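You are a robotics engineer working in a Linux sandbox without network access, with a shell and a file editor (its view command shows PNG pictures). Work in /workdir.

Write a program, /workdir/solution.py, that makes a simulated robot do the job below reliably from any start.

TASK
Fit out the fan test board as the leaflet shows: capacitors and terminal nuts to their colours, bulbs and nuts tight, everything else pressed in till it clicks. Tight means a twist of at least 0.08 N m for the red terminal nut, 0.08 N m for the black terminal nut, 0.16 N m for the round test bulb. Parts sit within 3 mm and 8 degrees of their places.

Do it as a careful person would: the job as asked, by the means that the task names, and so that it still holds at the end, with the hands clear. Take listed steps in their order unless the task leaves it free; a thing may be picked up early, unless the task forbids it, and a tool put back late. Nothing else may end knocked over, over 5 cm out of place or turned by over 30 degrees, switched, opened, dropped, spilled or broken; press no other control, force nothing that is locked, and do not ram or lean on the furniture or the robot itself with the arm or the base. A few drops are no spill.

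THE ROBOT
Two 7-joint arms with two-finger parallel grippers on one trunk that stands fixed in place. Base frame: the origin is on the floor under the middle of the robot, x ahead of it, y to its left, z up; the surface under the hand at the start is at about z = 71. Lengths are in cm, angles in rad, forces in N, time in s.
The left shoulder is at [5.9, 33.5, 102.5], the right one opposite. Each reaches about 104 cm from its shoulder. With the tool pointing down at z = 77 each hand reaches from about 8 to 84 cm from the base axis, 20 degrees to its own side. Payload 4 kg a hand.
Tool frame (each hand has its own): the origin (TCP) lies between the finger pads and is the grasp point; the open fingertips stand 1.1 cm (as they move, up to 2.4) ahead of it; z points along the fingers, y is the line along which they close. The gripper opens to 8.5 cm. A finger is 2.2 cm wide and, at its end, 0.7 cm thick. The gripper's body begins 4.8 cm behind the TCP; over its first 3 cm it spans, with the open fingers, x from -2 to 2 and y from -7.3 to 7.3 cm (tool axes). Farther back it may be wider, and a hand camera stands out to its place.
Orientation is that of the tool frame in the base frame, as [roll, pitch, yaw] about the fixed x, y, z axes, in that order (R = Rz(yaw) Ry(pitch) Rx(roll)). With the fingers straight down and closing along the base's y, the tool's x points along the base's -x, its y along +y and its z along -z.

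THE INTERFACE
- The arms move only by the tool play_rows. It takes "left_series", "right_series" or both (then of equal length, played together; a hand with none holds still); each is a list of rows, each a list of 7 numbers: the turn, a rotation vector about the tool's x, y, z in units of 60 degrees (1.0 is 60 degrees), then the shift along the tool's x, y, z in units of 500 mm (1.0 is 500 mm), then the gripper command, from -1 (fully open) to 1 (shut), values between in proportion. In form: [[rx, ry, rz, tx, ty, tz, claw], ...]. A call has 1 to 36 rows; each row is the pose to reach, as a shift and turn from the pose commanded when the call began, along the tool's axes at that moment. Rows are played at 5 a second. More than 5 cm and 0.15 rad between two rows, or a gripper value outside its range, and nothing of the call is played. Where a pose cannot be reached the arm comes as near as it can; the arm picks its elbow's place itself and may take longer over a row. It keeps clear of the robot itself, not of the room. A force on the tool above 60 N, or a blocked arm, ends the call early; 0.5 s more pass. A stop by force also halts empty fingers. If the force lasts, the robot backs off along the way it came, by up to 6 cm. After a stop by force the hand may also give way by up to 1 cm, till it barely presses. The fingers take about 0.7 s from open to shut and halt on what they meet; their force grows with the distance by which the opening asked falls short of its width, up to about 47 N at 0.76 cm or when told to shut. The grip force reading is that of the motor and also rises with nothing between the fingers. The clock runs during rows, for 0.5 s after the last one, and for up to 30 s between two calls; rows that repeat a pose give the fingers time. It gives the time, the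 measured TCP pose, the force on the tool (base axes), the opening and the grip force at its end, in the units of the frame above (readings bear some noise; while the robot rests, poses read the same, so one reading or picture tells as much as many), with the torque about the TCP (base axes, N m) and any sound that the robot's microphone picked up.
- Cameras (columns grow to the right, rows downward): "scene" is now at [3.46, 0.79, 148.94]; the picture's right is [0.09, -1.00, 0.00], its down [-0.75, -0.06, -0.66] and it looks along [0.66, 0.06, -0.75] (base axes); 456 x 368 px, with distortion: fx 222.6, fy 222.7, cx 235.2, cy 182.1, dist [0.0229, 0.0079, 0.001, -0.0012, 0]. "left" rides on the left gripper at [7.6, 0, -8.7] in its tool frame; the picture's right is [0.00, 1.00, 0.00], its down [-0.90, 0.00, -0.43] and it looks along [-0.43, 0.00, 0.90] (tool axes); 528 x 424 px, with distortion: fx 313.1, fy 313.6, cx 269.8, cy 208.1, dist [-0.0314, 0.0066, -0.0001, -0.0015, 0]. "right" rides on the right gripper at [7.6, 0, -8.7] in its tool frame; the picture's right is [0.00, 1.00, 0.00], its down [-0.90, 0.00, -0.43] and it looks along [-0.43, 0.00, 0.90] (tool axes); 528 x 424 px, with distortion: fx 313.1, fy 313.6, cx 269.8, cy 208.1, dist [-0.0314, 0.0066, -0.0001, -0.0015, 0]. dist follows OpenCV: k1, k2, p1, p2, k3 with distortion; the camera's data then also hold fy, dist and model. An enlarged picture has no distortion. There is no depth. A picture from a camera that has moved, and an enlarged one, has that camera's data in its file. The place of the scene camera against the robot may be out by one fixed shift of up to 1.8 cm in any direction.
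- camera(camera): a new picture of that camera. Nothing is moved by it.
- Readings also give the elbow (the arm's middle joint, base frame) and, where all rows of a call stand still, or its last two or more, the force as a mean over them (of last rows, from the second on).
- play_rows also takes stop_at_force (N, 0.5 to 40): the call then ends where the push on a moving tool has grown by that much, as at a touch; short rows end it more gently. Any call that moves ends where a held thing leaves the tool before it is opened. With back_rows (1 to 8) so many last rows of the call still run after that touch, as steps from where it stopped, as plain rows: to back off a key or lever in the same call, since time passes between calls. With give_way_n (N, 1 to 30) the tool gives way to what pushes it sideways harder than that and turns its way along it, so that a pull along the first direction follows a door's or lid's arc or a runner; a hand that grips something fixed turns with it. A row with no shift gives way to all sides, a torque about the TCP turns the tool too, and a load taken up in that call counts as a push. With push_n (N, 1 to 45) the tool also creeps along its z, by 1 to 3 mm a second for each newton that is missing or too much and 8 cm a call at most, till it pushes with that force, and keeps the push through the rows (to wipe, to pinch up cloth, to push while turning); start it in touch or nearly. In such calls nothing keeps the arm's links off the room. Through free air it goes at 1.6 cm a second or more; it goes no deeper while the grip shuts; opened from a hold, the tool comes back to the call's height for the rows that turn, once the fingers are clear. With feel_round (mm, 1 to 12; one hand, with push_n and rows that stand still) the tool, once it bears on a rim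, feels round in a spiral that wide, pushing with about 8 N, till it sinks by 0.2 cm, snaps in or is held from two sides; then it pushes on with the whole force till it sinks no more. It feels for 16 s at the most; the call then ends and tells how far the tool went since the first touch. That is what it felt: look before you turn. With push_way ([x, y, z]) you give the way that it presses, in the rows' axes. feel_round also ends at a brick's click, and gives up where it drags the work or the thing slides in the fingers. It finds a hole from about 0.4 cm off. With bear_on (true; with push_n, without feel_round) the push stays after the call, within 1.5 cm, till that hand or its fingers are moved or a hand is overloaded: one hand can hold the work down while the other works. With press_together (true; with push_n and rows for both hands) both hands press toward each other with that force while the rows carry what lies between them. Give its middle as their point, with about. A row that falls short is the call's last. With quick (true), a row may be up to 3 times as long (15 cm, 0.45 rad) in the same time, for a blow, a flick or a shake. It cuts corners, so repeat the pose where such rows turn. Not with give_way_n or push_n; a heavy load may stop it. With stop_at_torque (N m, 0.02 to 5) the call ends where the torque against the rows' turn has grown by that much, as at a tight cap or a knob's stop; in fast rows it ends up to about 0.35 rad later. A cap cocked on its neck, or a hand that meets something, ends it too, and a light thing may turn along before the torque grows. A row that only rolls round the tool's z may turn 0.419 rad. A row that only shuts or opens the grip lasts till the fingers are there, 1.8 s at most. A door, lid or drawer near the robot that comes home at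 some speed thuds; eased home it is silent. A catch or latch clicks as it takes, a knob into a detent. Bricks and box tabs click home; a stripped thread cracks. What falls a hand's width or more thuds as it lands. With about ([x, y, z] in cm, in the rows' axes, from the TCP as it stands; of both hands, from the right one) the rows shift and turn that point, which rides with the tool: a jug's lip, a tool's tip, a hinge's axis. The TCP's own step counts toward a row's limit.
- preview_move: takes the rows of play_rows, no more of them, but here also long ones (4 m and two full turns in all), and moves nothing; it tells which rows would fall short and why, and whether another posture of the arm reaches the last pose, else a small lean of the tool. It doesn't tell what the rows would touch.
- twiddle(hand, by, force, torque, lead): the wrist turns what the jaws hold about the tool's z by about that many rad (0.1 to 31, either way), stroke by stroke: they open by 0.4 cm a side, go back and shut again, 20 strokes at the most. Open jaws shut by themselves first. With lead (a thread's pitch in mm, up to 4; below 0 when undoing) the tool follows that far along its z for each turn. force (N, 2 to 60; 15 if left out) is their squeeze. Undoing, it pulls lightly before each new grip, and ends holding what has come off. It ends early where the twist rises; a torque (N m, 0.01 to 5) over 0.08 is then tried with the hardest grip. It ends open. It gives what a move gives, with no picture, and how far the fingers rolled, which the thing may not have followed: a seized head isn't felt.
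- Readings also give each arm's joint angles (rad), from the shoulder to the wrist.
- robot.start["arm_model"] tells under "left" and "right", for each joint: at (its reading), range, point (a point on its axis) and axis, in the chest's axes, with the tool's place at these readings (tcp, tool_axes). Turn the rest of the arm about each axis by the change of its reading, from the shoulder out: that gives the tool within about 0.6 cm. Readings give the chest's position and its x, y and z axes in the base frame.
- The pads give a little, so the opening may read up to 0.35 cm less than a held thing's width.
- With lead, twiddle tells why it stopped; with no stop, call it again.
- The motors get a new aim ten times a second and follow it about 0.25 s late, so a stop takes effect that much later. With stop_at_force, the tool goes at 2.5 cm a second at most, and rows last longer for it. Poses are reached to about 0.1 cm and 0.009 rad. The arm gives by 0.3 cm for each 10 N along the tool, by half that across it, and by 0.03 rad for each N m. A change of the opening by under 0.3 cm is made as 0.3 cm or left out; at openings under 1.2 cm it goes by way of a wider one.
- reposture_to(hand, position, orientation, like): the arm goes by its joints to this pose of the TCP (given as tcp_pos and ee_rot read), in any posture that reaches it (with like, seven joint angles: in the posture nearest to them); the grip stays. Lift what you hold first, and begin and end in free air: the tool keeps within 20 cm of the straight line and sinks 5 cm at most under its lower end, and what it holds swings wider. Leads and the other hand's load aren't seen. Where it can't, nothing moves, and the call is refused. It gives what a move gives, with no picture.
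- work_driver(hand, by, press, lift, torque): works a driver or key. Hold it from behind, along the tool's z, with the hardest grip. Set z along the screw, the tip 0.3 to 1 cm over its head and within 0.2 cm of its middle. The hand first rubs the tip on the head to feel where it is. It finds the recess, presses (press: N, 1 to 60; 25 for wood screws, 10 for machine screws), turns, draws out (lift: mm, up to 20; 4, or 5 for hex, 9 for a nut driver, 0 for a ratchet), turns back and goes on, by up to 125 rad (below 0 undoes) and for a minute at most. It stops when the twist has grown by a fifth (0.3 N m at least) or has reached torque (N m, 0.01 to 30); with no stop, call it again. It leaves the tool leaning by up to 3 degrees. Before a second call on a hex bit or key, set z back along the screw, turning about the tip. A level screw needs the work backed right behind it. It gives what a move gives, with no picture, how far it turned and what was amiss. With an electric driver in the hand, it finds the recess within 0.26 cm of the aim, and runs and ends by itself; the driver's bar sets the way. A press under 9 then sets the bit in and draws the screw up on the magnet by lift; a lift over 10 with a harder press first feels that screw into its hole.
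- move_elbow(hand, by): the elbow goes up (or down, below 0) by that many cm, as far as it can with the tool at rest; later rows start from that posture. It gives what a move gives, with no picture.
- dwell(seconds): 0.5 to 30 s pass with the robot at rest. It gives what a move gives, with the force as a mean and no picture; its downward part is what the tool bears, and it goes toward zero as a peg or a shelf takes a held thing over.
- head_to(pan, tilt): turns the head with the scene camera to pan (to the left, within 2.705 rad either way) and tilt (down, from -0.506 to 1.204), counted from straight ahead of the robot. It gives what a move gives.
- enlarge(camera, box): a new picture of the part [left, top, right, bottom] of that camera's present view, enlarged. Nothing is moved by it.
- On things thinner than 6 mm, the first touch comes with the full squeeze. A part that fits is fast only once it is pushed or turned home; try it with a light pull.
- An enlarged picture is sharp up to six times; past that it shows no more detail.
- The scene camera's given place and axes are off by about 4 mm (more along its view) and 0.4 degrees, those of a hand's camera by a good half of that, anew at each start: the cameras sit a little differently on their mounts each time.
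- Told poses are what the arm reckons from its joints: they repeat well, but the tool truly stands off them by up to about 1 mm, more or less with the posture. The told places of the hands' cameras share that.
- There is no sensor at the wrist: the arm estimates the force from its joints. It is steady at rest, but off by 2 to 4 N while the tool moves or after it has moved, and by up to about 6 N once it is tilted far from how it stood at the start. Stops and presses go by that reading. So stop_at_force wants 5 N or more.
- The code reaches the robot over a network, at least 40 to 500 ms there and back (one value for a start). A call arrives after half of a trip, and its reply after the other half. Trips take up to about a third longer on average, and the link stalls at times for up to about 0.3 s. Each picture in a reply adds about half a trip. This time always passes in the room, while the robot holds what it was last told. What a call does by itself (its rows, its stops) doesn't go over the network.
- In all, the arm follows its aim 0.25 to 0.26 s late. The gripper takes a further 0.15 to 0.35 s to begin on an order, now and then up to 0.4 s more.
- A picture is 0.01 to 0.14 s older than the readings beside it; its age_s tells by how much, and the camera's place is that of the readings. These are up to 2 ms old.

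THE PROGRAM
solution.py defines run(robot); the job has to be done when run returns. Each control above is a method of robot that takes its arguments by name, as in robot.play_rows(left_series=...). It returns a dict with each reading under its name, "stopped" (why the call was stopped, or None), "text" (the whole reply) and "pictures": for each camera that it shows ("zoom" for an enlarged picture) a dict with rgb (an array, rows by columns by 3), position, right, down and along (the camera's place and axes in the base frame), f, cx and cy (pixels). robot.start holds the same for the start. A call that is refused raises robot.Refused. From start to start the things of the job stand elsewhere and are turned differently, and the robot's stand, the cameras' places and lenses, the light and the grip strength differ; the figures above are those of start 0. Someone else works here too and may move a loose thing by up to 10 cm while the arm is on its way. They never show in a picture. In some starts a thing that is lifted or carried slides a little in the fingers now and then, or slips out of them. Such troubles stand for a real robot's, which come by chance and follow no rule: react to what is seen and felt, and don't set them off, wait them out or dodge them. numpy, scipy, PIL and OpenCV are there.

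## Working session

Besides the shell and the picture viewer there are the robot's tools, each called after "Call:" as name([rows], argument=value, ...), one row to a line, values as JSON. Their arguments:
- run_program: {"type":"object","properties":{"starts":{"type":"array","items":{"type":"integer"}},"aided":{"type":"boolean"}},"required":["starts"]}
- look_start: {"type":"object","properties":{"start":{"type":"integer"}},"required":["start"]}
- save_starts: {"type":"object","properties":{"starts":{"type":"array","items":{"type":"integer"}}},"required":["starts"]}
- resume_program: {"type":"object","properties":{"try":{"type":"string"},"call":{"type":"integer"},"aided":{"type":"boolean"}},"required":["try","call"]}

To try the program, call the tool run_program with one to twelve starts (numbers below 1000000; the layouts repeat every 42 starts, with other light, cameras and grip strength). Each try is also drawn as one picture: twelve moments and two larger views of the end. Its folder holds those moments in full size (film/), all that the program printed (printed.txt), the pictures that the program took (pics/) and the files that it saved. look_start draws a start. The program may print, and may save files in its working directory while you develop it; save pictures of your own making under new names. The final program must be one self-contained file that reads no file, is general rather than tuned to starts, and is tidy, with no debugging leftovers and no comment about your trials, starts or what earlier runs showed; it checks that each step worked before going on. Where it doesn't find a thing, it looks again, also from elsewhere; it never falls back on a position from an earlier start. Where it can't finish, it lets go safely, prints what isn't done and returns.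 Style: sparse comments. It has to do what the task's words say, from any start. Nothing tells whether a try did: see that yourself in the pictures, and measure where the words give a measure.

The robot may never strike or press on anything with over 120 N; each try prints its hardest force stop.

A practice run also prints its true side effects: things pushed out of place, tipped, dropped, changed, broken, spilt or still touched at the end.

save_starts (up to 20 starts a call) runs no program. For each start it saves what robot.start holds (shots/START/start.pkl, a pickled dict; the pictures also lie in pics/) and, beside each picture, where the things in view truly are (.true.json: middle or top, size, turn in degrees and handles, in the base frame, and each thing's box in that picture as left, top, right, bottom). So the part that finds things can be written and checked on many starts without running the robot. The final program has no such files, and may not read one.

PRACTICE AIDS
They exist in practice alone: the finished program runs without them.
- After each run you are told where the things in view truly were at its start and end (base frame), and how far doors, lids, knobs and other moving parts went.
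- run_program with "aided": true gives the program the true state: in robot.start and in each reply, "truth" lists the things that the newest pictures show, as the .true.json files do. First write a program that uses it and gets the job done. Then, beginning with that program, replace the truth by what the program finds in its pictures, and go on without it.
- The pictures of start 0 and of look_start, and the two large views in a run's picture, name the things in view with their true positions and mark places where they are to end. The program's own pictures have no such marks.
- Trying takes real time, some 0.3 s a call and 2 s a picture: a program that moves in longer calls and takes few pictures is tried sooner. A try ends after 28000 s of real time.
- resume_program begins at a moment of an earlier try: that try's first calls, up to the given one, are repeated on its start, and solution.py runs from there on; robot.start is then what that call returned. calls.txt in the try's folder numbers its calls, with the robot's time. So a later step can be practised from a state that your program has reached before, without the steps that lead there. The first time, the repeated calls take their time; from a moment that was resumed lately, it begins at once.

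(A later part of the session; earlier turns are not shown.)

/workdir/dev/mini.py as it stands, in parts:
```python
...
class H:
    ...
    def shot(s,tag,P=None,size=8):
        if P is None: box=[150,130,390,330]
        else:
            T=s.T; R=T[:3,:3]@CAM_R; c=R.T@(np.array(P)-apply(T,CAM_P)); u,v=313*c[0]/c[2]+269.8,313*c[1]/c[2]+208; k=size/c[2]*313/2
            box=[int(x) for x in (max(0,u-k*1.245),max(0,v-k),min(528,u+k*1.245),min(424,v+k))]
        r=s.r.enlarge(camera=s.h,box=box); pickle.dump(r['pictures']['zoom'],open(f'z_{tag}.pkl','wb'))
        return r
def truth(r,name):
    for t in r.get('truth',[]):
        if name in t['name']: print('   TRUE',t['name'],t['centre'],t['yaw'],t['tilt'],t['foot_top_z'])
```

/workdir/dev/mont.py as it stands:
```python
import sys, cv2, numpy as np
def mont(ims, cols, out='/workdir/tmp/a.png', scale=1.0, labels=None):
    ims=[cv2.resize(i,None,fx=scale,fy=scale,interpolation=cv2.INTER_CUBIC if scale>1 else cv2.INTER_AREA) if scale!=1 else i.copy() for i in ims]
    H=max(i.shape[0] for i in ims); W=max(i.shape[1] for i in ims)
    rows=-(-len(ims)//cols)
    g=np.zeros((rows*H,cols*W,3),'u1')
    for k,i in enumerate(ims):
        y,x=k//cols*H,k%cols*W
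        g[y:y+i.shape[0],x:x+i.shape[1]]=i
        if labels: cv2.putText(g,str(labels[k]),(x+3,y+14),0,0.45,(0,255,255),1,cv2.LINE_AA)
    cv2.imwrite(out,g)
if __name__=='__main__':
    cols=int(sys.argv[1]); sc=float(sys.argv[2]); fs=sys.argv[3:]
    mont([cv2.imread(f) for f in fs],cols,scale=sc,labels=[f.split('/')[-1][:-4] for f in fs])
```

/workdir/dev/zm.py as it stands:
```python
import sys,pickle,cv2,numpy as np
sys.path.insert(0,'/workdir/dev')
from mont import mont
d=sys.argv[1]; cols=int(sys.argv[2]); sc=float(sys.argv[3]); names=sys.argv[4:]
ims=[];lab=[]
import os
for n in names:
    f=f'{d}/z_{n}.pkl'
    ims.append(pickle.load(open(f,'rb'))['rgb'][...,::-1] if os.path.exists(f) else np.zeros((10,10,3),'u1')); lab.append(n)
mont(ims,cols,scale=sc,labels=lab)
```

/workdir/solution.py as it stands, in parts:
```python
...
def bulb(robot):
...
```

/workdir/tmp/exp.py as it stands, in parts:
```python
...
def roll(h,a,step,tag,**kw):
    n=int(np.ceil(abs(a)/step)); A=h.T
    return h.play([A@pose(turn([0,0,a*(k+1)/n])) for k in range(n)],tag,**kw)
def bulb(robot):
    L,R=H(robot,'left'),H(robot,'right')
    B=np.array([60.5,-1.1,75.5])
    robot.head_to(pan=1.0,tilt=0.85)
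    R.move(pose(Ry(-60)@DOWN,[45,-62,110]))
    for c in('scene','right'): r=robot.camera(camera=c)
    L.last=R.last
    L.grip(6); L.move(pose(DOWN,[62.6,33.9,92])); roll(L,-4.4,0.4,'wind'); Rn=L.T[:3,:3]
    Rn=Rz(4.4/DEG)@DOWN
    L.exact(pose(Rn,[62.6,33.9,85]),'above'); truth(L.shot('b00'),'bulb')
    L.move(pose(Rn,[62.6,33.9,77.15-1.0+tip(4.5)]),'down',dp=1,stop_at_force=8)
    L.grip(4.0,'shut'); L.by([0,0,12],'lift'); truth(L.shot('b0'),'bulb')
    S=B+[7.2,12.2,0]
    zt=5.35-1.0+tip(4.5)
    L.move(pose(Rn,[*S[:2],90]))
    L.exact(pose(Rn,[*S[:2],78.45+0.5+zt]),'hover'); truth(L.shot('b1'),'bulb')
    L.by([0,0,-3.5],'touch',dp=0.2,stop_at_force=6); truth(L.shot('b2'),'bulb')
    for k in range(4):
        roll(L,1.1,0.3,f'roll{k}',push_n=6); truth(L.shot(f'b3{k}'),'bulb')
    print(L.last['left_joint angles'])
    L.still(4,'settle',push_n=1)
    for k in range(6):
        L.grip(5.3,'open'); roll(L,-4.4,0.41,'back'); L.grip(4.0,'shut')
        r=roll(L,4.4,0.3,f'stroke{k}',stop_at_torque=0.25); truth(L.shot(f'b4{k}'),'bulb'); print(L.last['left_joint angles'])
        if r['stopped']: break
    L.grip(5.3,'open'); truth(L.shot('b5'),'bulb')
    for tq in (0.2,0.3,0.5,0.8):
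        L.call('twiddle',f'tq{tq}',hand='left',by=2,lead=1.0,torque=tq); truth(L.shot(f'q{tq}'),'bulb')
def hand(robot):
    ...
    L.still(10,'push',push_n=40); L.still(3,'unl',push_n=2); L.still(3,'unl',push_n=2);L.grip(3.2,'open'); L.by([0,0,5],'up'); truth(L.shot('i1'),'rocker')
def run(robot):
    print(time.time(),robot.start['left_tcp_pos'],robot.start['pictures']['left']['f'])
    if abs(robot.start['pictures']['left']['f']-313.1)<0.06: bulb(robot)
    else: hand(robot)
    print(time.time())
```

```bash
cd /workdir; ls runs; cat runs/*11_start0/printed.txt; echo; cat runs/*_start42/printed.txt
```

```text
002_start1
003_start0
004_start0
005_start0
006_start0
007_start0
008_start0
009_start0
010_start0
011_start0
011_start42
1798743754.0205657 [50.19, 20.72, 105.95] 313.1
wind t12.1 p[62.6, 33.89, 92.02] e[-0.06 -0.03  0.01] F[1.1, 1.8, 0.9] M[-0.23, 0.25, -0.11] w6.05 g0.1  
above t13.9 p[62.61, 33.87, 85.04] e[ 0.01 -0.03  0.04] F[-0.3, 1.4, 1.6] M[-0.22, -0.13, 0.1] w6.05 g0.1  
   TRUE round test bulb [63.7, 34.5, 75.6] -90.0 0 [71.8, 79.3]
   TRUE round test bulb [49.0, 28.7, 73.6] -58.0 80 [70.9, 76.3]
down t17.4 p[62.61, 33.88, 78.27] e[ 0.01 -0.02 -0.04] F[0.2, 1.8, 1.5] M[-0.12, -0.04, -0.09] w6.05 g0.0  
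shut t19.2 p[62.6, 33.91, 78.33] e[-0.01  0.03  0.06] F[1.6, 0.4, 1.3] M[0.02, 0.15, -0.15] w4.36 g16.9  
lift t20.5 p[62.58, 33.86, 90.39] e[-0.02 -0.05  0.06] F[0.1, 2.2, 1.3] M[-0.33, -0.05, -0.06] w4.36 g16.4  
   TRUE round test bulb [63.1, 34.6, 87.6] -94.0 11 [83.4, 91.8]
   TRUE round test bulb [48.9, 28.7, 73.6] -58.0 80 [70.9, 76.3]
hover t24.5 p[67.69, 11.19, 85.5] e[-0.01  0.09  0.04] F[-0.9, 1.1, 0.9] M[-0.2, -0.1, 0.05] w4.36 g16.3  
   TRUE round test bulb [68.3, 12.0, 82.7] -94.0 11 [78.6, 86.9]
   TRUE round test bulb [48.9, 28.7, 73.6] -58.0 80 [70.9, 76.3]
touch t26.5 p[67.72, 11.1, 85.01] e[ 0.03 -0.09  3.01] F[-1.1, 1.4, 0.7] M[-0.28, -0.11, 0.1] w4.36 g16.7 stopped in row 6 (left hand): the force on the tool changed by as much as was asked; the commanded pose now lies on the row's line, as far along as the tool got 
   TRUE round test bulb [68.3, 11.9, 82.2] -94.0 11 [78.1, 86.4]
   TRUE round test bulb [48.9, 28.7, 73.6] -58.0 80 [70.9, 76.3]
roll0 t28.9 p[67.76, 11.27, 85.0] e[ 0.04  0.17 -0.01] F[0.6, 2.6, 5.0] M[-0.07, 0.2, 0.02] w4.36 g17.1  
   TRUE round test bulb [68.7, 11.2, 82.2] -158.0 10 [78.1, 86.4]
   TRUE round test bulb [48.9, 28.7, 73.6] -58.0 80 [70.9, 76.3]
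roll1 t31.4 p[67.86, 11.32, 84.91] e[ 0.1   0.05 -0.09] F[-0.4, 2.6, 4.5] M[-0.01, -0.03, 0.0] w4.36 g17.2  
   TRUE round test bulb [68.2, 10.5, 82.1] 139.0 10 [78.0, 86.3]
   TRUE round test bulb [48.9, 28.7, 73.6] -58.0 80 [70.9, 76.3]
roll2 t33.8 p[67.93, 11.17, 84.85] e[ 0.07 -0.15 -0.06] F[2.5, 0.9, 4.7] M[0.01, 0.0, 0.03] w4.36 g16.5  
   TRUE round test bulb [67.3, 10.6, 82.0] 76.0 11 [77.8, 86.3]
   TRUE round test bulb [48.9, 28.7, 73.6] -58.0 80 [70.9, 76.3]
roll3 t36.2 p[67.81, 10.82, 84.7] e[-0.12 -0.35 -0.15] F[1.7, -1.2, 6.4] M[-0.36, -0.09, -0.04] w4.36 g16.6  
   TRUE round test bulb [67.1, 11.2, 81.9] 12.0 11 [77.7, 86.2]
   TRUE round test bulb [48.9, 28.7, 73.6] -58.0 80 [70.9, 76.3]
[0.415, 1.002, 0.195, 0.883, -0.171, 1.262, 2.892]
settle t37.8 p[67.73, 11.09, 84.89] e[-0.08  0.27  0.19] F[1.3, -0.8, 3.8] M[-0.18, 0.09, 0.0] w4.36 g16.8  
open t39.4 p[67.73, 11.15, 84.79] e[ 0.    0.06 -0.1 ] F[0.2, 1.7, 2.1] M[-0.16, -0.02, -0.02] w5.33 g0.1  
back t44.2 p[67.78, 11.05, 84.81] e[ 0.05 -0.1   0.02] F[-0.3, 0.3, 3.1] M[-0.08, -0.04, -0.14] w5.33 g0.1  
shut t45.5 p[67.78, 11.09, 84.79] e[ 0.    0.04 -0.02] F[-0.4, 0.3, 3.5] M[-0.08, -0.05, -0.11] w4.0 g0.0  
stroke0 t52.6 p[67.74, 11.2, 84.78] e[-0.04  0.11 -0.01] F[-0.3, 0.6, 0.8] M[-0.1, 0.12, -0.12] w4.0 g0.0  
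   TRUE round test bulb [78.5, 5.4, 72.8] -121.0 80 [69.4, 76.2]
   TRUE round test bulb [48.9, 28.7, 73.6] -58.0 80 [70.9, 76.3]
[0.026, 1.211, -1.101, 0.846, 1.0, 1.491, 2.388]
open t54.0 p[67.73, 11.16, 84.77] e[-0.01 -0.04 -0.01] F[-0.3, 0.5, 0.9] M[-0.08, 0.11, -0.13] w5.33 g0.1  
back t58.4 p[67.75, 11.16, 84.84] e[0.02 0.   0.07] F[-0.1, 1.9, 1.3] M[-0.28, 0.08, 0.11] w5.33 g0.0  
shut t60.0 p[67.74, 11.17, 84.79] e[-0.01  0.01 -0.05] F[-0.5, 1.9, 1.9] M[-0.21, 0.0, 0.09] w4.0 g0.0  
stroke1 t64.5 p[67.75, 11.2, 84.82] e[0.01 0.03 0.03] F[-0.8, 0.0, 0.7] M[0.01, -0.23, 0.06] w4.0 g0.1  
   TRUE round test bulb [78.5, 5.4, 72.8] -121.0 80 [69.4, 76.2]
   TRUE round test bulb [48.9, 28.7, 73.6] -58.0 80 [70.9, 76.3]
[0.03, 1.194, -1.054, 0.852, 0.953, 1.468, 2.4]
open t65.9 p[67.73, 11.17, 84.8] e[-0.02 -0.03 -0.02] F[-0.7, 0.1, 0.6] M[0.02, -0.26, 0.06] w5.33 g0.1  
back t70.3 p[67.7, 11.14, 84.82] e[-0.03 -0.03  0.02] F[-0.9, 1.2, 1.9] M[-0.26, -0.1, -0.08] w5.33 g0.0  
shut t71.5 p[67.68, 11.12, 84.79] e[-0.02 -0.02 -0.03] F[-1.1, 0.9, 2.0] M[-0.23, -0.11, -0.06] w4.0 g0.2  
stroke2 t76.4 p[67.71, 11.24, 84.86] e[0.03 0.12 0.07] F[-0.2, 1.2, 2.8] M[-0.12, 0.03, 0.04] w4.0 g0.1  
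   TRUE round test bulb [78.5, 5.4, 72.8] -121.0 80 [69.4, 76.2]
   TRUE round test bulb [48.9, 28.7, 73.6] -58.0 80 [70.9, 76.3]
[0.024, 1.21, -1.096, 0.843, 0.99, 1.489, 2.393]
open t77.8 p[67.77, 11.13, 84.79] e[ 0.06 -0.11 -0.07] F[-0.9, 1.4, 2.7] M[-0.15, -0.05, -0.03] w5.33 g0.0  
back t82.2 p[67.73, 11.09, 84.76] e[-0.04 -0.04 -0.03] F[0.1, 1.5, 2.6] M[-0.13, 0.08, 0.07] w5.33 g0.1  
shut t83.4 p[67.75, 11.13, 84.85] e[0.02 0.04 0.09] F[0.0, 1.5, 2.6] M[-0.07, 0.08, 0.12] w4.0 g0.1  
stroke3 t87.9 p[67.77, 11.16, 84.81] e[ 0.02  0.03 -0.04] F[-0.2, 1.8, 0.3] M[-0.27, -0.06, -0.01] w4.0 g0.1  
   TRUE round test bulb [78.5, 5.4, 72.8] -121.0 80 [69.4, 76.2]
   TRUE round test bulb [48.9, 28.7, 73.6] -58.0 80 [70.9, 76.3]
[0.063, 1.145, -0.892, 0.853, 0.808, 1.41, 2.445]
open t89.3 p[67.73, 11.13, 84.8] e[-0.04 -0.03 -0.01] F[-0.4, 1.8, 0.5] M[-0.25, -0.08, 0.0] w5.33 g0.0  
back t93.8 p[67.69, 11.11, 84.89] e[-0.04 -0.02  0.09] F[0.1, 0.4, 1.3] M[0.02, 0.03, 0.1] w5.33 g0.0  
shut t95.0 p[67.72, 11.14, 84.84] e[ 0.03  0.03 -0.05] F[0.1, 0.7, 1.3] M[-0.09, 0.06, 0.09] w4.0 g0.1  
stroke4 t99.4 p[67.75, 11.15, 84.79] e[ 0.03  0.01 -0.05] F[0.5, 1.1, 1.1] M[-0.11, 0.11, -0.03] w4.0 g0.0  
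   TRUE round test bulb [78.5, 5.4, 72.8] -121.0 80 [69.4, 76.2]
   TRUE round test bulb [48.9, 28.7, 73.6] -58.0 80 [70.9, 76.3]
[0.031, 1.197, -1.059, 0.846, 0.958, 1.471, 2.405]
open t101.0 p[67.71, 11.1, 84.76] e[-0.04 -0.05 -0.03] F[0.4, 1.1, 1.2] M[-0.13, 0.09, -0.01] w5.33 g0.0  
back t105.7 p[67.74, 11.13, 84.82] e[0.03 0.03 0.06] F[-2.8, 1.8, 3.3] M[-0.17, -0.43, 0.0] w5.33 g0.0  
shut t106.9 p[67.75, 11.17, 84.87] e[0.01 0.04 0.05] F[-2.7, 2.0, 3.0] M[-0.18, -0.41, -0.01] w4.0 g0.2  
stroke5 t111.4 p[67.75, 11.22, 84.87] e[0.   0.05 0.  ] F[0.0, 1.3, 3.4] M[-0.17, 0.01, 0.01] w4.0 g0.0  
   TRUE round test bulb [78.5, 5.4, 72.8] -121.0 80 [69.4, 76.2]
   TRUE round test bulb [48.9, 28.7, 73.6] -58.0 80 [70.9, 76.3]
[0.024, 1.208, -1.1, 0.848, 0.997, 1.487, 2.384]
open t112.8 p[67.72, 11.17, 84.79] e[-0.03 -0.05 -0.08] F[0.1, 1.9, 3.2] M[-0.31, 0.04, 0.09] w5.33 g0.1  
   TRUE round test bulb [78.5, 5.4, 72.8] -121.0 80 [69.4, 76.2]
   TRUE round test bulb [48.9, 28.7, 73.6] -58.0 80 [70.9, 76.3]
tq0.2 twiddle t115.6 p[67.72, 11.17, 84.79] e F[0.2, 1.8, 3.2] M[-0.29, 0.04, 0.09] w0.0 g37.9 the jaws are shut, and hold nothing {'fingers rolled': 0.0, 'strokes': 0}
   TRUE round test bulb [78.5, 5.4, 72.8] -121.0 80 [69.4, 76.2]
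   TRUE round test bulb [48.9, 28.7, 73.6] -58.0 80 [70.9, 76.3]
tq0.3 twiddle t117.9 p[67.72, 11.17, 84.79] e F[0.1, 1.7, 3.2] M[-0.29, 0.05, 0.09] w0.0 g38.1 the jaws are shut, and hold nothing {'fingers rolled': 0.0, 'strokes': 0}
   TRUE round test bulb [78.5, 5.4, 72.8] -121.0 80 [69.4, 76.2]
   TRUE round test bulb [48.9, 28.7, 73.6] -58.0 80 [70.9, 76.3]
tq0.5 twiddle t120.2 p[67.71, 11.17, 84.79] e F[0.1, 1.7, 3.2] M[-0.28, 0.04, 0.09] w0.0 g38.1 the jaws are shut, and hold nothing {'fingers rolled': 0.0, 'strokes': 0}
   TRUE round test bulb [78.5, 5.4, 72.8] -121.0 80 [69.4, 76.2]
   TRUE round test bulb [48.9, 28.7, 73.6] -58.0 80 [70.9, 76.3]
tq0.8 twiddle t122.5 p[67.72, 11.17, 84.79] e F[0.2, 1.8, 3.2] M[-0.29, 0.06, 0.09] w0.0 g38.1 the jaws are shut, and hold nothing {'fingers rolled': 0.0, 'strokes': 0}
   TRUE round test bulb [78.5, 5.4, 72.8] -121.0 80 [69.4, 76.2]
   TRUE round test bulb [48.9, 28.7, 73.6] -58.0 80 [70.9, 76.3]
1798743870.55988

1798743754.6264892 [51.07, 18.58, 100.93] 313.1
wind t14.1 p[62.56, 33.81, 92.03] e[-0.06 -0.11  0.08] F[-0.4, 1.1, 0.8] M[-0.36, -0.01, 0.09] w6.05 g0.1  
above t16.0 p[62.62, 33.84, 84.99] e[ 0.02 -0.06 -0.01] F[0.4, 2.2, -0.7] M[-0.35, 0.06, 0.03] w6.05 g0.1  
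   TRUE round test bulb [63.7, 34.5, 75.6] -90.0 0 [71.8, 79.3]
down t19.6 p[62.58, 33.92, 78.38] e[-0.02  0.02  0.07] F[0.7, 1.7, -0.8] M[-0.27, 0.14, 0.0] w6.05 g0.0  
shut t21.0 p[62.65, 33.91, 78.49] e[ 0.07 -0.01  0.11] F[3.7, 0.0, 1.4] M[-0.27, 0.2, -0.17] w4.35 g17.3  
lift t23.0 p[62.66, 33.92, 90.3] e[ 0.01  0.01 -0.19] F[1.1, 0.6, -0.2] M[-0.07, 0.19, 0.02] w4.35 g17.5  
   TRUE round test bulb [63.2, 34.7, 87.4] -92.0 10 [83.2, 91.6]
hover t27.9 p[67.72, 11.11, 85.52] e[0.02 0.01 0.06] F[-0.8, -0.3, -1.1] M[-0.13, -0.26, 0.03] w4.35 g17.1  
   TRUE round test bulb [68.2, 11.9, 82.6] -92.0 10 [78.4, 86.7]
touch t29.8 p[67.71, 11.16, 85.15] e[-0.01  0.05  3.13] F[0.6, -0.8, 0.8] M[-0.01, 0.11, 0.07] w4.35 g17.0 stopped in row 5 (left hand): the force on the tool changed by as much as was asked; the commanded pose now lies on the row's line, as far along as the tool got 
   TRUE round test bulb [68.2, 12.0, 82.2] -92.0 10 [78.1, 86.4]
roll0 t32.4 p[67.77, 11.35, 85.14] e[ 0.06  0.19 -0.01] F[0.6, 1.5, 5.1] M[0.1, 0.17, 0.21] w4.35 g16.9  
   TRUE round test bulb [68.7, 11.2, 82.2] -155.0 10 [78.1, 86.4]
roll1 t34.9 p[67.94, 11.36, 84.9] e[ 0.17  0.01 -0.24] F[1.0, 3.1, 5.1] M[-0.33, 0.03, 0.04] w4.35 g16.6  
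   TRUE round test bulb [68.1, 10.6, 82.0] 142.0 10 [77.8, 86.2]
roll2 t37.4 p[67.95, 11.22, 84.74] e[ 0.01 -0.14 -0.16] F[2.1, 2.5, 7.9] M[-0.31, -0.11, 0.08] w4.35 g16.7  
   TRUE round test bulb [67.4, 10.7, 81.9] 79.0 11 [77.6, 86.2]
roll3 t40.0 p[67.84, 10.78, 84.54] e[-0.11 -0.44 -0.2 ] F[1.4, -1.8, 5.8] M[-0.46, 0.19, 0.24] w4.35 g17.1  
   TRUE round test bulb [67.2, 11.1, 81.7] 15.0 13 [77.3, 86.0]
[0.393, 1.002, 0.14, 0.883, -0.129, 1.255, 2.866]
settle t41.7 p[67.74, 10.99, 84.71] e[-0.1   0.21  0.17] F[2.7, -1.8, 0.6] M[-0.37, 0.14, 0.04] w4.35 g17.0  
open t43.0 p[67.74, 11.16, 84.58] e[ 0.    0.17 -0.13] F[1.0, -1.1, 0.0] M[0.09, 0.04, 0.15] w5.31 g0.1  
back t47.8 p[67.75, 11.14, 84.49] e[ 0.01 -0.02 -0.09] F[1.4, 1.4, -1.2] M[-0.25, 0.19, 0.11] w5.31 g0.0  
shut t49.3 p[67.74, 11.14, 84.54] e[-0.01  0.    0.05] F[1.4, 0.6, 0.0] M[-0.32, 0.25, -0.08] w4.29 g20.6  
stroke0 t52.8 p[67.71, 11.18, 84.44] e[-0.03  0.04 -0.1 ] F[-0.1, -0.9, 1.0] M[0.11, 0.04, -0.08] w4.29 g21.0 stopped in row 7 (left hand): the torque grew by the amount asked; the commanded pose is now the measured one 
   TRUE round test bulb [67.7, 11.2, 81.0] -107.0 0 [77.3, 84.8]
[0.3, 1.007, -0.101, 0.881, 0.091, 1.253, 0.185]
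open t54.3 p[67.72, 11.18, 84.45] e[0.01 0.   0.01] F[0.5, -1.1, 0.9] M[0.13, 0.03, -0.07] w5.31 g0.1  
   TRUE round test bulb [67.7, 11.2, 81.0] -107.0 0 [77.3, 84.8]
tq0.2 twiddle t62.6 p[67.76, 11.19, 84.42] e F[0.8, -0.5, -1.3] M[-0.05, -0.02, -0.06] w6.21 g0.2  {'fingers rolled': 2.007, 'strokes': 2}
   TRUE round test bulb [67.7, 11.2, 80.9] 138.0 0 [77.2, 84.7]
tq0.3 twiddle t86.1 p[67.74, 11.17, 84.4] e F[-1.6, 0.6, 0.0] M[-0.29, -0.4, 0.01] w6.24 g0.1  {'fingers rolled': 2.007, 'strokes': 3}
   TRUE round test bulb [67.7, 11.2, 80.8] 23.0 0 [77.1, 84.6]
tq0.5 twiddle t110.4 p[67.72, 11.16, 84.4] e F[-0.1, 0.6, 0.8] M[-0.12, 0.1, 0.05] w6.46 g0.0  {'fingers rolled': 2.007, 'strokes': 3}
   TRUE round test bulb [67.7, 11.2, 80.7] -91.0 0 [76.9, 84.5]
tq0.8 twiddle t126.8 p[67.72, 11.16, 84.29] e F[2.0, 0.7, 1.1] M[-0.13, 0.32, 0.02] w6.4 g0.1  {'fingers rolled': 2.007, 'strokes': 2}
   TRUE round test bulb [67.7, 11.2, 80.6] 155.0 0 [76.8, 84.4]
1798743890.591364
```

```bash
cd /workdir
python3 - <<'EOF'
s=open('tmp/exp.py').read()
s=s.replace('62.6,33.9','63.7,34.5').replace("abs(robot.start['pictures']['left']['f']-313.1)<0.06","robot.start['left_tcp_pos'][0]==50.19")
s=s.replace("def run(robot):","def run(robot):\n    import sys; sys.stdout=open('log.txt','w',buffering=1)")
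s=s.replace("""        r=roll(L,4.4,0.3,f'stroke{k}',stop_at_torque=0.25); truth(L.shot(f'b4{k}'),'bulb'); print(L.last['left_joint angles'])
        if r['stopped']: break
""","""        for j in range(2):
            r=roll(L,2.2,0.3,f'stroke{k}',stop_at_torque=0.4); truth(L.shot(f'b4{k}'),'bulb')
            if r['stopped']: break
        if r['stopped']: break
""").replace("for k in range(6):","for k in range(8):").replace("truth(L.shot('b5'),'bulb')","truth(L.shot('b5'),'bulb')").replace("lead=1.0,torque=tq","lead=3.6,torque=tq")
open('tmp/exp.py','w').write(s)
m=open('dev/mini.py').read()
m=m.replace("t['foot_top_z'])","t['foot_top_z']); return")
open('dev/mini.py','w').write(m)
EOF
cat dev/a_geom.py dev/d_arm.py dev/mini.py tmp/exp.py > solution.py
```

```text
(no output)
```

Call:
run_program(starts=[0,42], aided=true)

```text
start 0: the program ran to its end; ended at 145 s after 65 calls; force stops 0; side effects: none; picture: runs/012_start0/film.png
truly, at the start (base frame, cm): fan test board middle [60.5, -1.0, 74.7], turned -90.0 degrees; white rocker module middle [56.9, -20.5, 72.9], turned 101.0 degrees; white rocker module middle [56.2, -28.4, 73.3], turned -90.0 degrees; white rocker module middle [54.4, -33.0, 72.9], turned 37.0 degrees; white rocker module middle [69.1, -45.0, 72.6], turned -49.0 degrees; cream regulator module middle [50.0, -25.8, 73.7], turned -30.0 degrees; black regulator knob middle [43.7, -17.8, 72.3], turned -19.0 degrees; red neon lens middle [41.9, -38.0, 72.6], turned -53.0 degrees; white test capacitor middle [76.2, -34.0, 72.2], turned -2.0 degrees; yellow test capacitor middle [69.1, -23.0, 72.6], turned -26.0 degrees; blue test capacitor middle [74.8, -25.1, 72.2], turned -158.0 degrees; green test capacitor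 middle [78.7, -32.9, 72.2], turned 176.0 degrees; porcelain fuse carrier middle [44.9, 14.5, 72.0], turned -101.0 degrees; porcelain fuse carrier middle [54.7, 29.5, 73.7], turned -90.0 degrees; porcelain fuse carrier middle [54.7, 21.5, 73.7], turned -90.0 degrees; black shorting link middle [49.9, 38.7, 72.5], turned 153.0 degrees
truly, at the end (base frame, cm): fan test board middle [60.5, -1.0, 74.7], turned -90.0 degrees; white rocker module middle [56.9, -20.5, 72.9], turned 101.0 degrees; black regulator knob middle [43.7, -17.8, 72.3], turned -19.0 degrees; white test capacitor middle [76.2, -34.0, 72.2], turned -2.0 degrees; yellow test capacitor middle [69.1, -23.0, 72.6], turned -26.0 degrees; blue test capacitor middle [74.8, -25.1, 72.2], turned -158.0 degrees; green test capacitor middle [78.7, -32.9, 72.2], turned 176.0 degrees; porcelain fuse carrier middle [44.9, 14.5, 72.0], turned -101.0 degrees; porcelain fuse carrier middle [54.7, 29.5, 73.7], turned -90.0 degrees; porcelain fuse carrier middle [54.7, 21.5, 73.7], turned -90.0 degrees; black shorting link middle [49.9, 38.7, 72.5], turned 163.0 degrees; black shorting link middle [41.3, 21.7, 72.5], turned -172.0 degrees; red terminal nut middle [42.5, 27.5, 72.6], turned -123.0 degrees; black terminal nut middle [49.2, 20.3, 72.6], turned -55.0 degrees; round test bulb middle [67.7, 11.2, 80.1], turned -89.0 degrees; round test bulb middle [49.0, 28.7, 73.6], turned -58.0 degrees

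start 42: the program ran to its end; ended at 71 s after 41 calls; force stops 0; side effects: none; picture: runs/012_start42/film.png
truly, at the start (base frame, cm): fan test board middle [60.5, -1.0, 74.7], turned -90.0 degrees; white rocker module middle [56.9, -20.5, 72.9], turned 101.0 degrees; white rocker module middle [56.2, -28.4, 73.3], turned -90.0 degrees; white rocker module middle [54.4, -33.0, 72.9], turned 37.0 degrees; white rocker module middle [69.1, -45.0, 72.6], turned -49.0 degrees; cream regulator module middle [50.0, -25.8, 73.7], turned -30.0 degrees; black regulator knob middle [43.7, -17.8, 72.3], turned -19.0 degrees; red neon lens middle [41.9, -38.0, 72.6], turned -53.0 degrees; white test capacitor middle [76.2, -34.0, 72.2], turned -2.0 degrees; yellow test capacitor middle [69.1, -23.0, 72.6], turned -26.0 degrees; blue test capacitor middle [74.8, -25.1, 72.2], turned -158.0 degrees; green test capacitor middle [78.7, -32.9, 72.2], turned 176.0 degrees; porcelain fuse carrier middle [44.9, 14.5, 72.0], turned -101.0 degrees; porcelain fuse carrier middle [54.7, 29.5, 73.7], turned -90.0 degrees; porcelain fuse carrier middle [54.7, 21.5, 73.7], turned -90.0 degrees; black shorting link middle [49.9, 38.7, 72.5], turned 153.0 degrees
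truly, at the end (base frame, cm): fan test board middle [60.5, -1.0, 74.7], turned -90.0 degrees; white rocker module middle [53.3, -0.8, 77.2], turned 43.0 degrees; white rocker module middle [56.2, -28.4, 73.3], turned -90.0 degrees; white rocker module middle [54.4, -33.0, 72.9], turned 35.0 degrees; white rocker module middle [69.1, -45.0, 72.6], turned -49.0 degrees; cream regulator module middle [50.0, -25.8, 73.7], turned -30.0 degrees; black regulator knob middle [43.7, -17.8, 72.3], turned -19.0 degrees; red neon lens middle [41.9, -38.0, 72.6], turned -53.0 degrees; white test capacitor middle [76.2, -34.0, 72.2], turned -2.0 degrees; yellow test capacitor middle [69.1, -23.0, 72.6], turned -26.0 degrees; blue test capacitor middle [74.8, -25.1, 72.2], turned -158.0 degrees; green test capacitor middle [78.7, -32.9, 72.2], turned 176.0 degrees; porcelain fuse carrier middle [44.9, 14.5, 72.0], turned -101.0 degrees; porcelain fuse carrier middle [54.7, 29.5, 73.7], turned -90.0 degrees; porcelain fuse carrier middle [54.7, 21.5, 73.7], turned -90.0 degrees; black shorting link middle [49.9, 38.7, 72.5], turned 153.0 degrees
```

```bash
cd /workdir; cut -c1-230 runs/012_start0/log.txt | grep -v '^open\|^back' | sed 's/; the commanded.*//'; echo; cut -c1-330 runs/012_start42/log.txt
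```

```text
1798743948.7222297 [50.19, 20.72, 105.95] 313.1
wind t13.5 p[63.66, 34.53, 92.05] e[ 0.    0.09 -0.02] F[0.0, 0.7, 2.9] M[-0.02, 0.05, 0.06] w6.05 g0.0  
above t15.3 p[63.74, 34.5, 84.99] e[ 0.04  0.   -0.01] F[-0.6, 1.2, 3.1] M[-0.19, -0.07, 0.02] w6.05 g0.1  
   TRUE round test bulb [63.7, 34.5, 75.6] -90.0 0 [71.8, 79.3]
down t18.8 p[63.63, 34.5, 78.31] e[-0.07  0.   -0.  ] F[0.0, 0.6, 2.3] M[-0.02, 0.07, 0.03] w6.05 g0.1  
shut t20.2 p[63.63, 34.52, 78.31] e[0.   0.02 0.  ] F[-0.7, 0.0, 2.2] M[0.04, -0.03, 0.08] w4.45 g17.4  
lift t22.2 p[63.6, 34.54, 90.27] e[-0.03  0.02 -0.04] F[0.0, 1.9, 1.0] M[-0.21, -0.11, -0.02] w4.45 g18.1  
   TRUE round test bulb [63.6, 34.5, 87.5] -90.0 1 [83.7, 91.3]
hover t26.9 p[67.69, 11.11, 85.57] e[-0.01  0.01  0.11] F[0.0, 0.0, 1.9] M[0.14, 0.15, 0.02] w4.45 g17.9  
   TRUE round test bulb [67.7, 11.0, 82.8] -90.0 2 [79.0, 86.6]
touch t29.9 p[67.7, 11.22, 83.91] e[0.01 0.11 1.84] F[0.7, 2.6, 2.6] M[-0.18, 0.18, 0.0] w4.45 g17.9 stopped in row 11 (left hand): the force on the tool changed by as much as was asked
   TRUE round test bulb [67.7, 11.2, 81.2] -90.0 0 [77.4, 84.9]
roll0 t32.3 p[67.79, 11.14, 83.84] e[ 0.09 -0.08 -0.07] F[1.5, 1.8, 4.4] M[0.01, -0.1, -0.05] w4.45 g18.2  
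   TRUE round test bulb [67.7, 11.2, 81.1] -153.0 0 [77.3, 84.9]
roll1 t34.7 p[67.73, 11.03, 83.78] e[-0.06 -0.11 -0.06] F[-0.6, 1.1, 5.3] M[-0.35, -0.12, 0.1] w4.45 g18.3  
   TRUE round test bulb [67.7, 11.2, 81.0] 143.0 0 [77.3, 84.8]
roll2 t37.2 p[67.61, 11.02, 83.73] e[-0.12 -0.01 -0.05] F[-2.3, 1.7, 3.2] M[-0.16, -0.12, 0.07] w4.45 g17.6  
   TRUE round test bulb [67.7, 11.2, 81.0] 81.0 0 [77.2, 84.7]
roll3 t39.6 p[67.56, 11.11, 83.62] e[-0.05  0.09 -0.11] F[-4.3, 1.8, 5.5] M[-0.34, -0.01, 0.06] w4.45 g17.8  
   TRUE round test bulb [67.7, 11.2, 80.9] 18.0 0 [77.1, 84.7]
[0.407, 1.011, 0.176, 0.897, -0.155, 1.244, 2.88]
settle t41.2 p[67.56, 11.11, 83.62] e[0. 0. 0.] F[-3.2, 0.7, -2.0] M[-0.39, -0.02, 0.07] w4.45 g18.2  
shut t49.0 p[67.66, 11.07, 83.99] e[-0.06  0.01  0.08] F[-2.1, -0.2, 4.4] M[-0.09, -0.05, -0.01] w4.45 g18.4  
stroke0 t51.3 p[67.67, 11.15, 83.87] e[ 0.01  0.08 -0.12] F[-3.4, 2.8, 4.0] M[-0.14, -0.09, 0.04] w4.45 g18.2  
   TRUE round test bulb [67.7, 11.2, 80.8] -109.0 0 [77.0, 84.5]
stroke0 t54.9 p[67.72, 11.17, 83.74] e[ 0.05  0.02 -0.13] F[0.1, 1.0, -0.1] M[-0.28, -0.14, -0.16] w4.45 g18.1  
   TRUE round test bulb [67.7, 11.2, 80.7] 126.0 0 [76.9, 84.4]
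shut t63.0 p[67.67, 11.07, 83.87] e[ 0.    0.05 -0.03] F[0.4, 2.7, 2.6] M[-0.43, 0.12, -0.13] w4.45 g18.1  
stroke1 t66.6 p[67.67, 11.13, 83.74] e[ 0.    0.06 -0.13] F[0.7, 2.5, 1.6] M[-0.08, -0.08, 0.01] w4.45 g17.9  
   TRUE round test bulb [67.7, 11.2, 80.5] 0.0 0 [76.8, 84.3]
stroke1 t69.7 p[67.7, 11.15, 83.63] e[ 0.03  0.02 -0.11] F[1.4, 2.5, 2.1] M[-0.13, -0.22, -0.01] w4.45 g17.5  
   TRUE round test bulb [67.7, 11.2, 80.4] -126.0 0 [76.6, 84.2]
shut t76.7 p[67.67, 11.06, 83.87] e[-0.02  0.01 -0.02] F[-0.6, 1.8, 2.1] M[-0.2, 0.03, -0.05] w4.45 g17.8  
stroke2 t78.9 p[67.68, 11.13, 83.73] e[ 0.01  0.07 -0.14] F[-2.1, 4.3, 1.8] M[-0.17, -0.19, 0.13] w4.45 g18.5  
   TRUE round test bulb [67.7, 11.2, 80.3] 107.0 0 [76.5, 84.0]
stroke2 t81.8 p[67.73, 11.13, 83.6] e[ 0.05  0.   -0.13] F[1.0, 3.8, 2.5] M[-0.47, 0.07, 0.11] w4.45 g18.0  
   TRUE round test bulb [67.7, 11.2, 80.1] -19.0 0 [76.4, 83.9]
shut t89.0 p[67.69, 11.03, 83.84] e[ 0.03 -0.07 -0.03] F[-0.6, 2.4, 1.6] M[-0.42, -0.12, -0.11] w4.45 g18.0  
stroke3 t91.3 p[67.65, 11.08, 83.79] e[-0.04  0.05 -0.05] F[-0.7, 1.2, 2.3] M[-0.23, 0.0, -0.22] w4.45 g18.0 stopped in row 5 (left hand): the torque grew by the amount asked
   TRUE round test bulb [67.7, 11.2, 80.1] -85.0 0 [76.3, 83.8]
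   TRUE round test bulb [67.7, 11.2, 80.1] -85.0 0 [76.3, 83.8]
tq0.2 twiddle t105.8 p[67.65, 11.08, 83.83] e F[-0.5, 0.7, 1.5] M[-0.05, 0.01, -0.05] w6.48 g0.1 the twist at the wrist rose to the torque asked for {'fingers rolled': 0.0, 'strokes': 2}
   TRUE round test bulb [67.7, 11.2, 80.1] -86.0 0 [76.3, 83.8]
tq0.3 twiddle t118.5 p[67.68, 11.09, 83.83] e F[-1.2, 0.9, 2.0] M[-0.08, -0.05, -0.01] w6.48 g0.0 the twist at the wrist rose to the torque asked for {'fingers rolled': 0.017, 'strokes': 2}
   TRUE round test bulb [67.7, 11.2, 80.1] -88.0 0 [76.3, 83.8]
tq0.5 twiddle t131.8 p[67.66, 11.1, 83.83] e F[-1.0, 1.8, 1.6] M[-0.17, -0.08, -0.06] w6.48 g0.1 the twist at the wrist rose to the torque asked for {'fingers rolled': 0.035, 'strokes': 2}
   TRUE round test bulb [67.7, 11.2, 80.1] -89.0 0 [76.3, 83.8]
tq0.8 twiddle t145.1 p[67.66, 11.11, 83.79] e F[-0.3, 2.2, 1.3] M[-0.16, 0.01, -0.04] w6.41 g0.0 the twist at the wrist rose to the torque asked for {'fingers rolled': 0.017, 'strokes': 2}
   TRUE round test bulb [67.7, 11.2, 80.1] -89.0 0 [76.3, 83.8]
1798744104.2426481

1798743949.159055 [51.07, 18.58, 100.93] 313.1
like [-0.1   0.72 -0.63  1.45  0.44  1.12  1.16] [0.]
over reposture_to t5.7 p[56.81, -19.71, 89.38] e F[-1.3, 1.7, 0.2] M[-0.37, -0.13, -0.18] w5.25 g0.0  
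  got [-0.084, 0.731, -0.599, 1.431, 0.431, 1.114, 1.18] (0.05618524362361278, 0.006162038780193585)
above t7.8 p[56.77, -19.71, 79.5] e[-0.02  0.01  0.07] F[0.7, 0.3, -1.2] M[-0.31, 0.26, 0.1] w5.25 g0.1  
down t10.8 p[56.75, -19.81, 74.29] e[-0.04 -0.09 -0.14] F[-0.8, 0.3, -0.2] M[-0.32, 0.09, 0.01] w5.25 g0.0  
shut t12.6 p[56.76, -19.81, 74.34] e[0.01 0.   0.05] F[-0.8, 0.4, -0.1] M[-0.33, 0.09, 0.01] w4.03 g43.2  
lift t14.8 p[56.77, -19.69, 89.32] e[ 0.01  0.12 -0.02] F[0.5, -0.5, -0.5] M[0.1, 0.03, 0.12] w4.03 g43.9  
   TRUE white rocker module [56.9, -20.4, 87.8] 5.0 90 [86.7, 89.0]
like [-0.22  0.77 -0.61  1.64 -0.55  0.73 -1.38] [0.]
REFUSED it found no way there; nothing moved
None t21.3 p[55.21, -5.54, 91.32] e[ 0.21 -1.95 -0.26] F[-0.8, 0.7, 0.8] M[-0.47, 0.11, 0.04] w4.03 g43.6  {'right hand out of reach, approached as far as the arm can': 'row 21 (row 21: joint 7 at its end (1 is at the shoulder); short by 0.5 cm and 0.105 rad)'}
  got [-0.471, 1.648, -2.005, 1.761, 1.494, 1.255, 3.051] (1.9802853053223368, 0.3564455914832626)
meet t22.4 p[55.17, -5.45, 91.35] e[ 0.17 -1.86 -0.23] F[-0.6, 0.9, 0.5] M[-0.7, 0.14, 0.04] w4.03 g43.4  {'right hand out of reach, approached as far as the arm can': 'row 1 (row 1: joint 7 at its end (1 is at the shoulder); short by 0.6 cm and 0.105 rad)'}
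like [-0.36  0.63 -0.69  1.54 -0.47  0.97  0.05] [0.]
pre reposture_to t31.8 p[54.97, 8.18, 101.18] e F[-0.4, 1.4, 2.1] M[-0.01, -0.23, -0.08] w3.46 g0.1  
  got [-0.339, 0.635, -0.658, 1.529, -0.482, 0.972, 0.068] (0.03481868398345587, 0.005521040263113956)
in8 t34.1 p[54.96, 5.31, 98.33] e[-0.04 -0.03 -0.01] F[1.0, 2.5, -0.3] M[-0.16, 0.06, -0.05] w3.46 g0.1  
in5 t35.9 p[55.07, 3.19, 96.14] e[ 0.07 -0.03 -0.08] F[-0.3, 1.5, -1.6] M[-0.39, -0.1, 0.07] w3.46 g0.0  
in3 t38.1 p[54.94, 1.79, 94.9] e[-0.06 -0.01  0.1 ] F[-0.6, 1.8, -0.1] M[-0.06, -0.11, 0.08] w3.46 g0.0  
in1.5 t39.4 p[55.03, 0.8, 93.7] e[ 0.03  0.06 -0.04] F[-0.4, 3.2, -2.3] M[-0.44, -0.24, 0.2] w3.46 g0.1  
in0 t40.6 p[55.04, -0.27, 92.82] e[0.04 0.05 0.14] F[-1.4, 5.5, 1.9] M[-0.3, -0.21, 0.2] w3.46 g0.6  
shut t43.0 p[54.96, -0.87, 93.48] e[-0.08 -0.6   0.66] F[-1.4, -4.3, 10.9] M[-0.32, -0.19, 0.11] w0.0 g30.6  
R t43.0 p[55.09, -5.14, 90.7] e F[-0.2, 5.1, -11.4] M[-0.76, -0.11, -0.14] w4.03 g43.0  
open t45.7 p[55.12, -4.81, 90.27] e[ 0.03  0.33 -0.43] F[-2.0, 0.9, -1.1] M[-0.49, 0.1, -0.18] w5.18 g0.0  {'heard': 'thud'}
away t47.0 p[54.21, -10.92, 97.15] e[ 0.12 -0.87  0.93] F[-1.6, 2.3, 0.7] M[-0.59, 0.1, -0.04] w5.18 g0.0  
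park t52.3 p[44.98, -34.95, 100.02] e[-0.02  0.05  0.02] F[0.9, 1.8, 0.2] M[-0.47, 0.31, -0.12] w5.18 g0.0  
over t58.4 p[60.23, -1.52, 89.33] e[-0.27 -0.02  0.04] F[1.1, 0.8, -0.2] M[-0.48, 0.1, 0.05] w0.0 g31.4  {'left hand out of reach, approached as far as the arm can': 'row 25 (row 25: joint 7 at its end (1 is at the shoulder); short by 0.2 cm and 0.105 rad)'}
None t59.4 p[60.2, -1.57, 87.14] e[-0.3  -0.07  7.35] F[0.1, -0.1, 2.1] M[-0.13, 0.08, 0.23] w0.0 g31.6  {'left hand out of reach, approached as far as the arm can': 'row 1 (row 1: joint 7 at its end (1 is at the shoulder); short by 0.9 cm and 0.017 rad)'}
hover t60.3 p[60.12, -1.6, 86.32] e[-0.38 -0.1   6.53] F[-0.3, -0.1, -0.6] M[-0.08, -0.08, 0.16] w0.0 g31.4  {'left hand out of reach, approached as far as the arm can': 'row 1 (row 1: joint 7 at its end (1 is at the shoulder); short by 2.9 cm and 0.035 rad)'}
   TRUE white rocker module [53.3, -0.8, 77.2] 43.0 0 [75.6, 78.7]
touch t63.2 p[60.16, -1.53, 84.33] e[0.04 0.07 0.01] F[1.1, 0.1, 0.1] M[-0.04, 0.14, 0.02] w0.0 g31.8  
push t65.9 p[60.33, -1.57, 78.32] e[ 0.17 -0.04 -6.01] F[0.8, 1.5, -0.5] M[-0.17, -0.12, 0.11] w0.0 g31.7  
unl t67.2 p[60.34, -1.62, 78.13] e[ 0.01 -0.05 -0.19] F[1.5, 0.8, 0.6] M[-0.3, 0.34, 0.14] w0.0 g31.4  
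unl t68.4 p[60.31, -1.62, 77.93] e[-0.03  0.   -0.2 ] F[1.3, -0.1, 2.4] M[-0.01, 0.21, 0.09] w0.0 g31.3  
open t69.7 p[60.3, -1.64, 77.97] e[-0.01 -0.02  0.04] F[2.1, -0.8, 1.2] M[-0.03, 0.24, 0.03] w3.2 g0.0  
up t70.8 p[60.31, -1.54, 82.98] e[0.01 0.1  0.01] F[-0.2, -0.1, -0.4] M[0.03, 0.0, -0.05] w3.2 g0.0  
   TRUE white rocker module [53.3, -0.8, 77.2] 43.0 0 [75.6, 78.7]
1798744020.0689538
```

```bash
cd /workdir
python3 dev/zm.py runs/006_start0 3 1 G0 G4 G8.5 S0 S4 S8.5 F0 F4 F8.5; grep -n "G{\|F{\|S{" -B6 -A3 runs/006_start0/solution.py | tail -40
```

```text
80-    b.move('left', pose(Rz(45*D)@DOWN,[45,30,105]))
81-    b.look_from('left',P,32,Rz(0)@Rx(-50*D)@Rz(90*D)@DOWN@Rz(np.pi)); b.show('left')
82-    shot(b,'left','G0')
83-    robot.head_to(pan=-0.2, tilt=0.85)
84-    for w in (8.5,6,4,2,0):
85-        r=b.grip('right',w); b.show('right')
86:        shot(b,'right',f'F{w}')
87:        shot(b,'left',f'G{w}')
88:        r=robot.enlarge(camera='scene', box=[195,130,285,215]); pickle.dump(r['pictures']['zoom'], open(f'z_S{w}.pkl','wb'))
```

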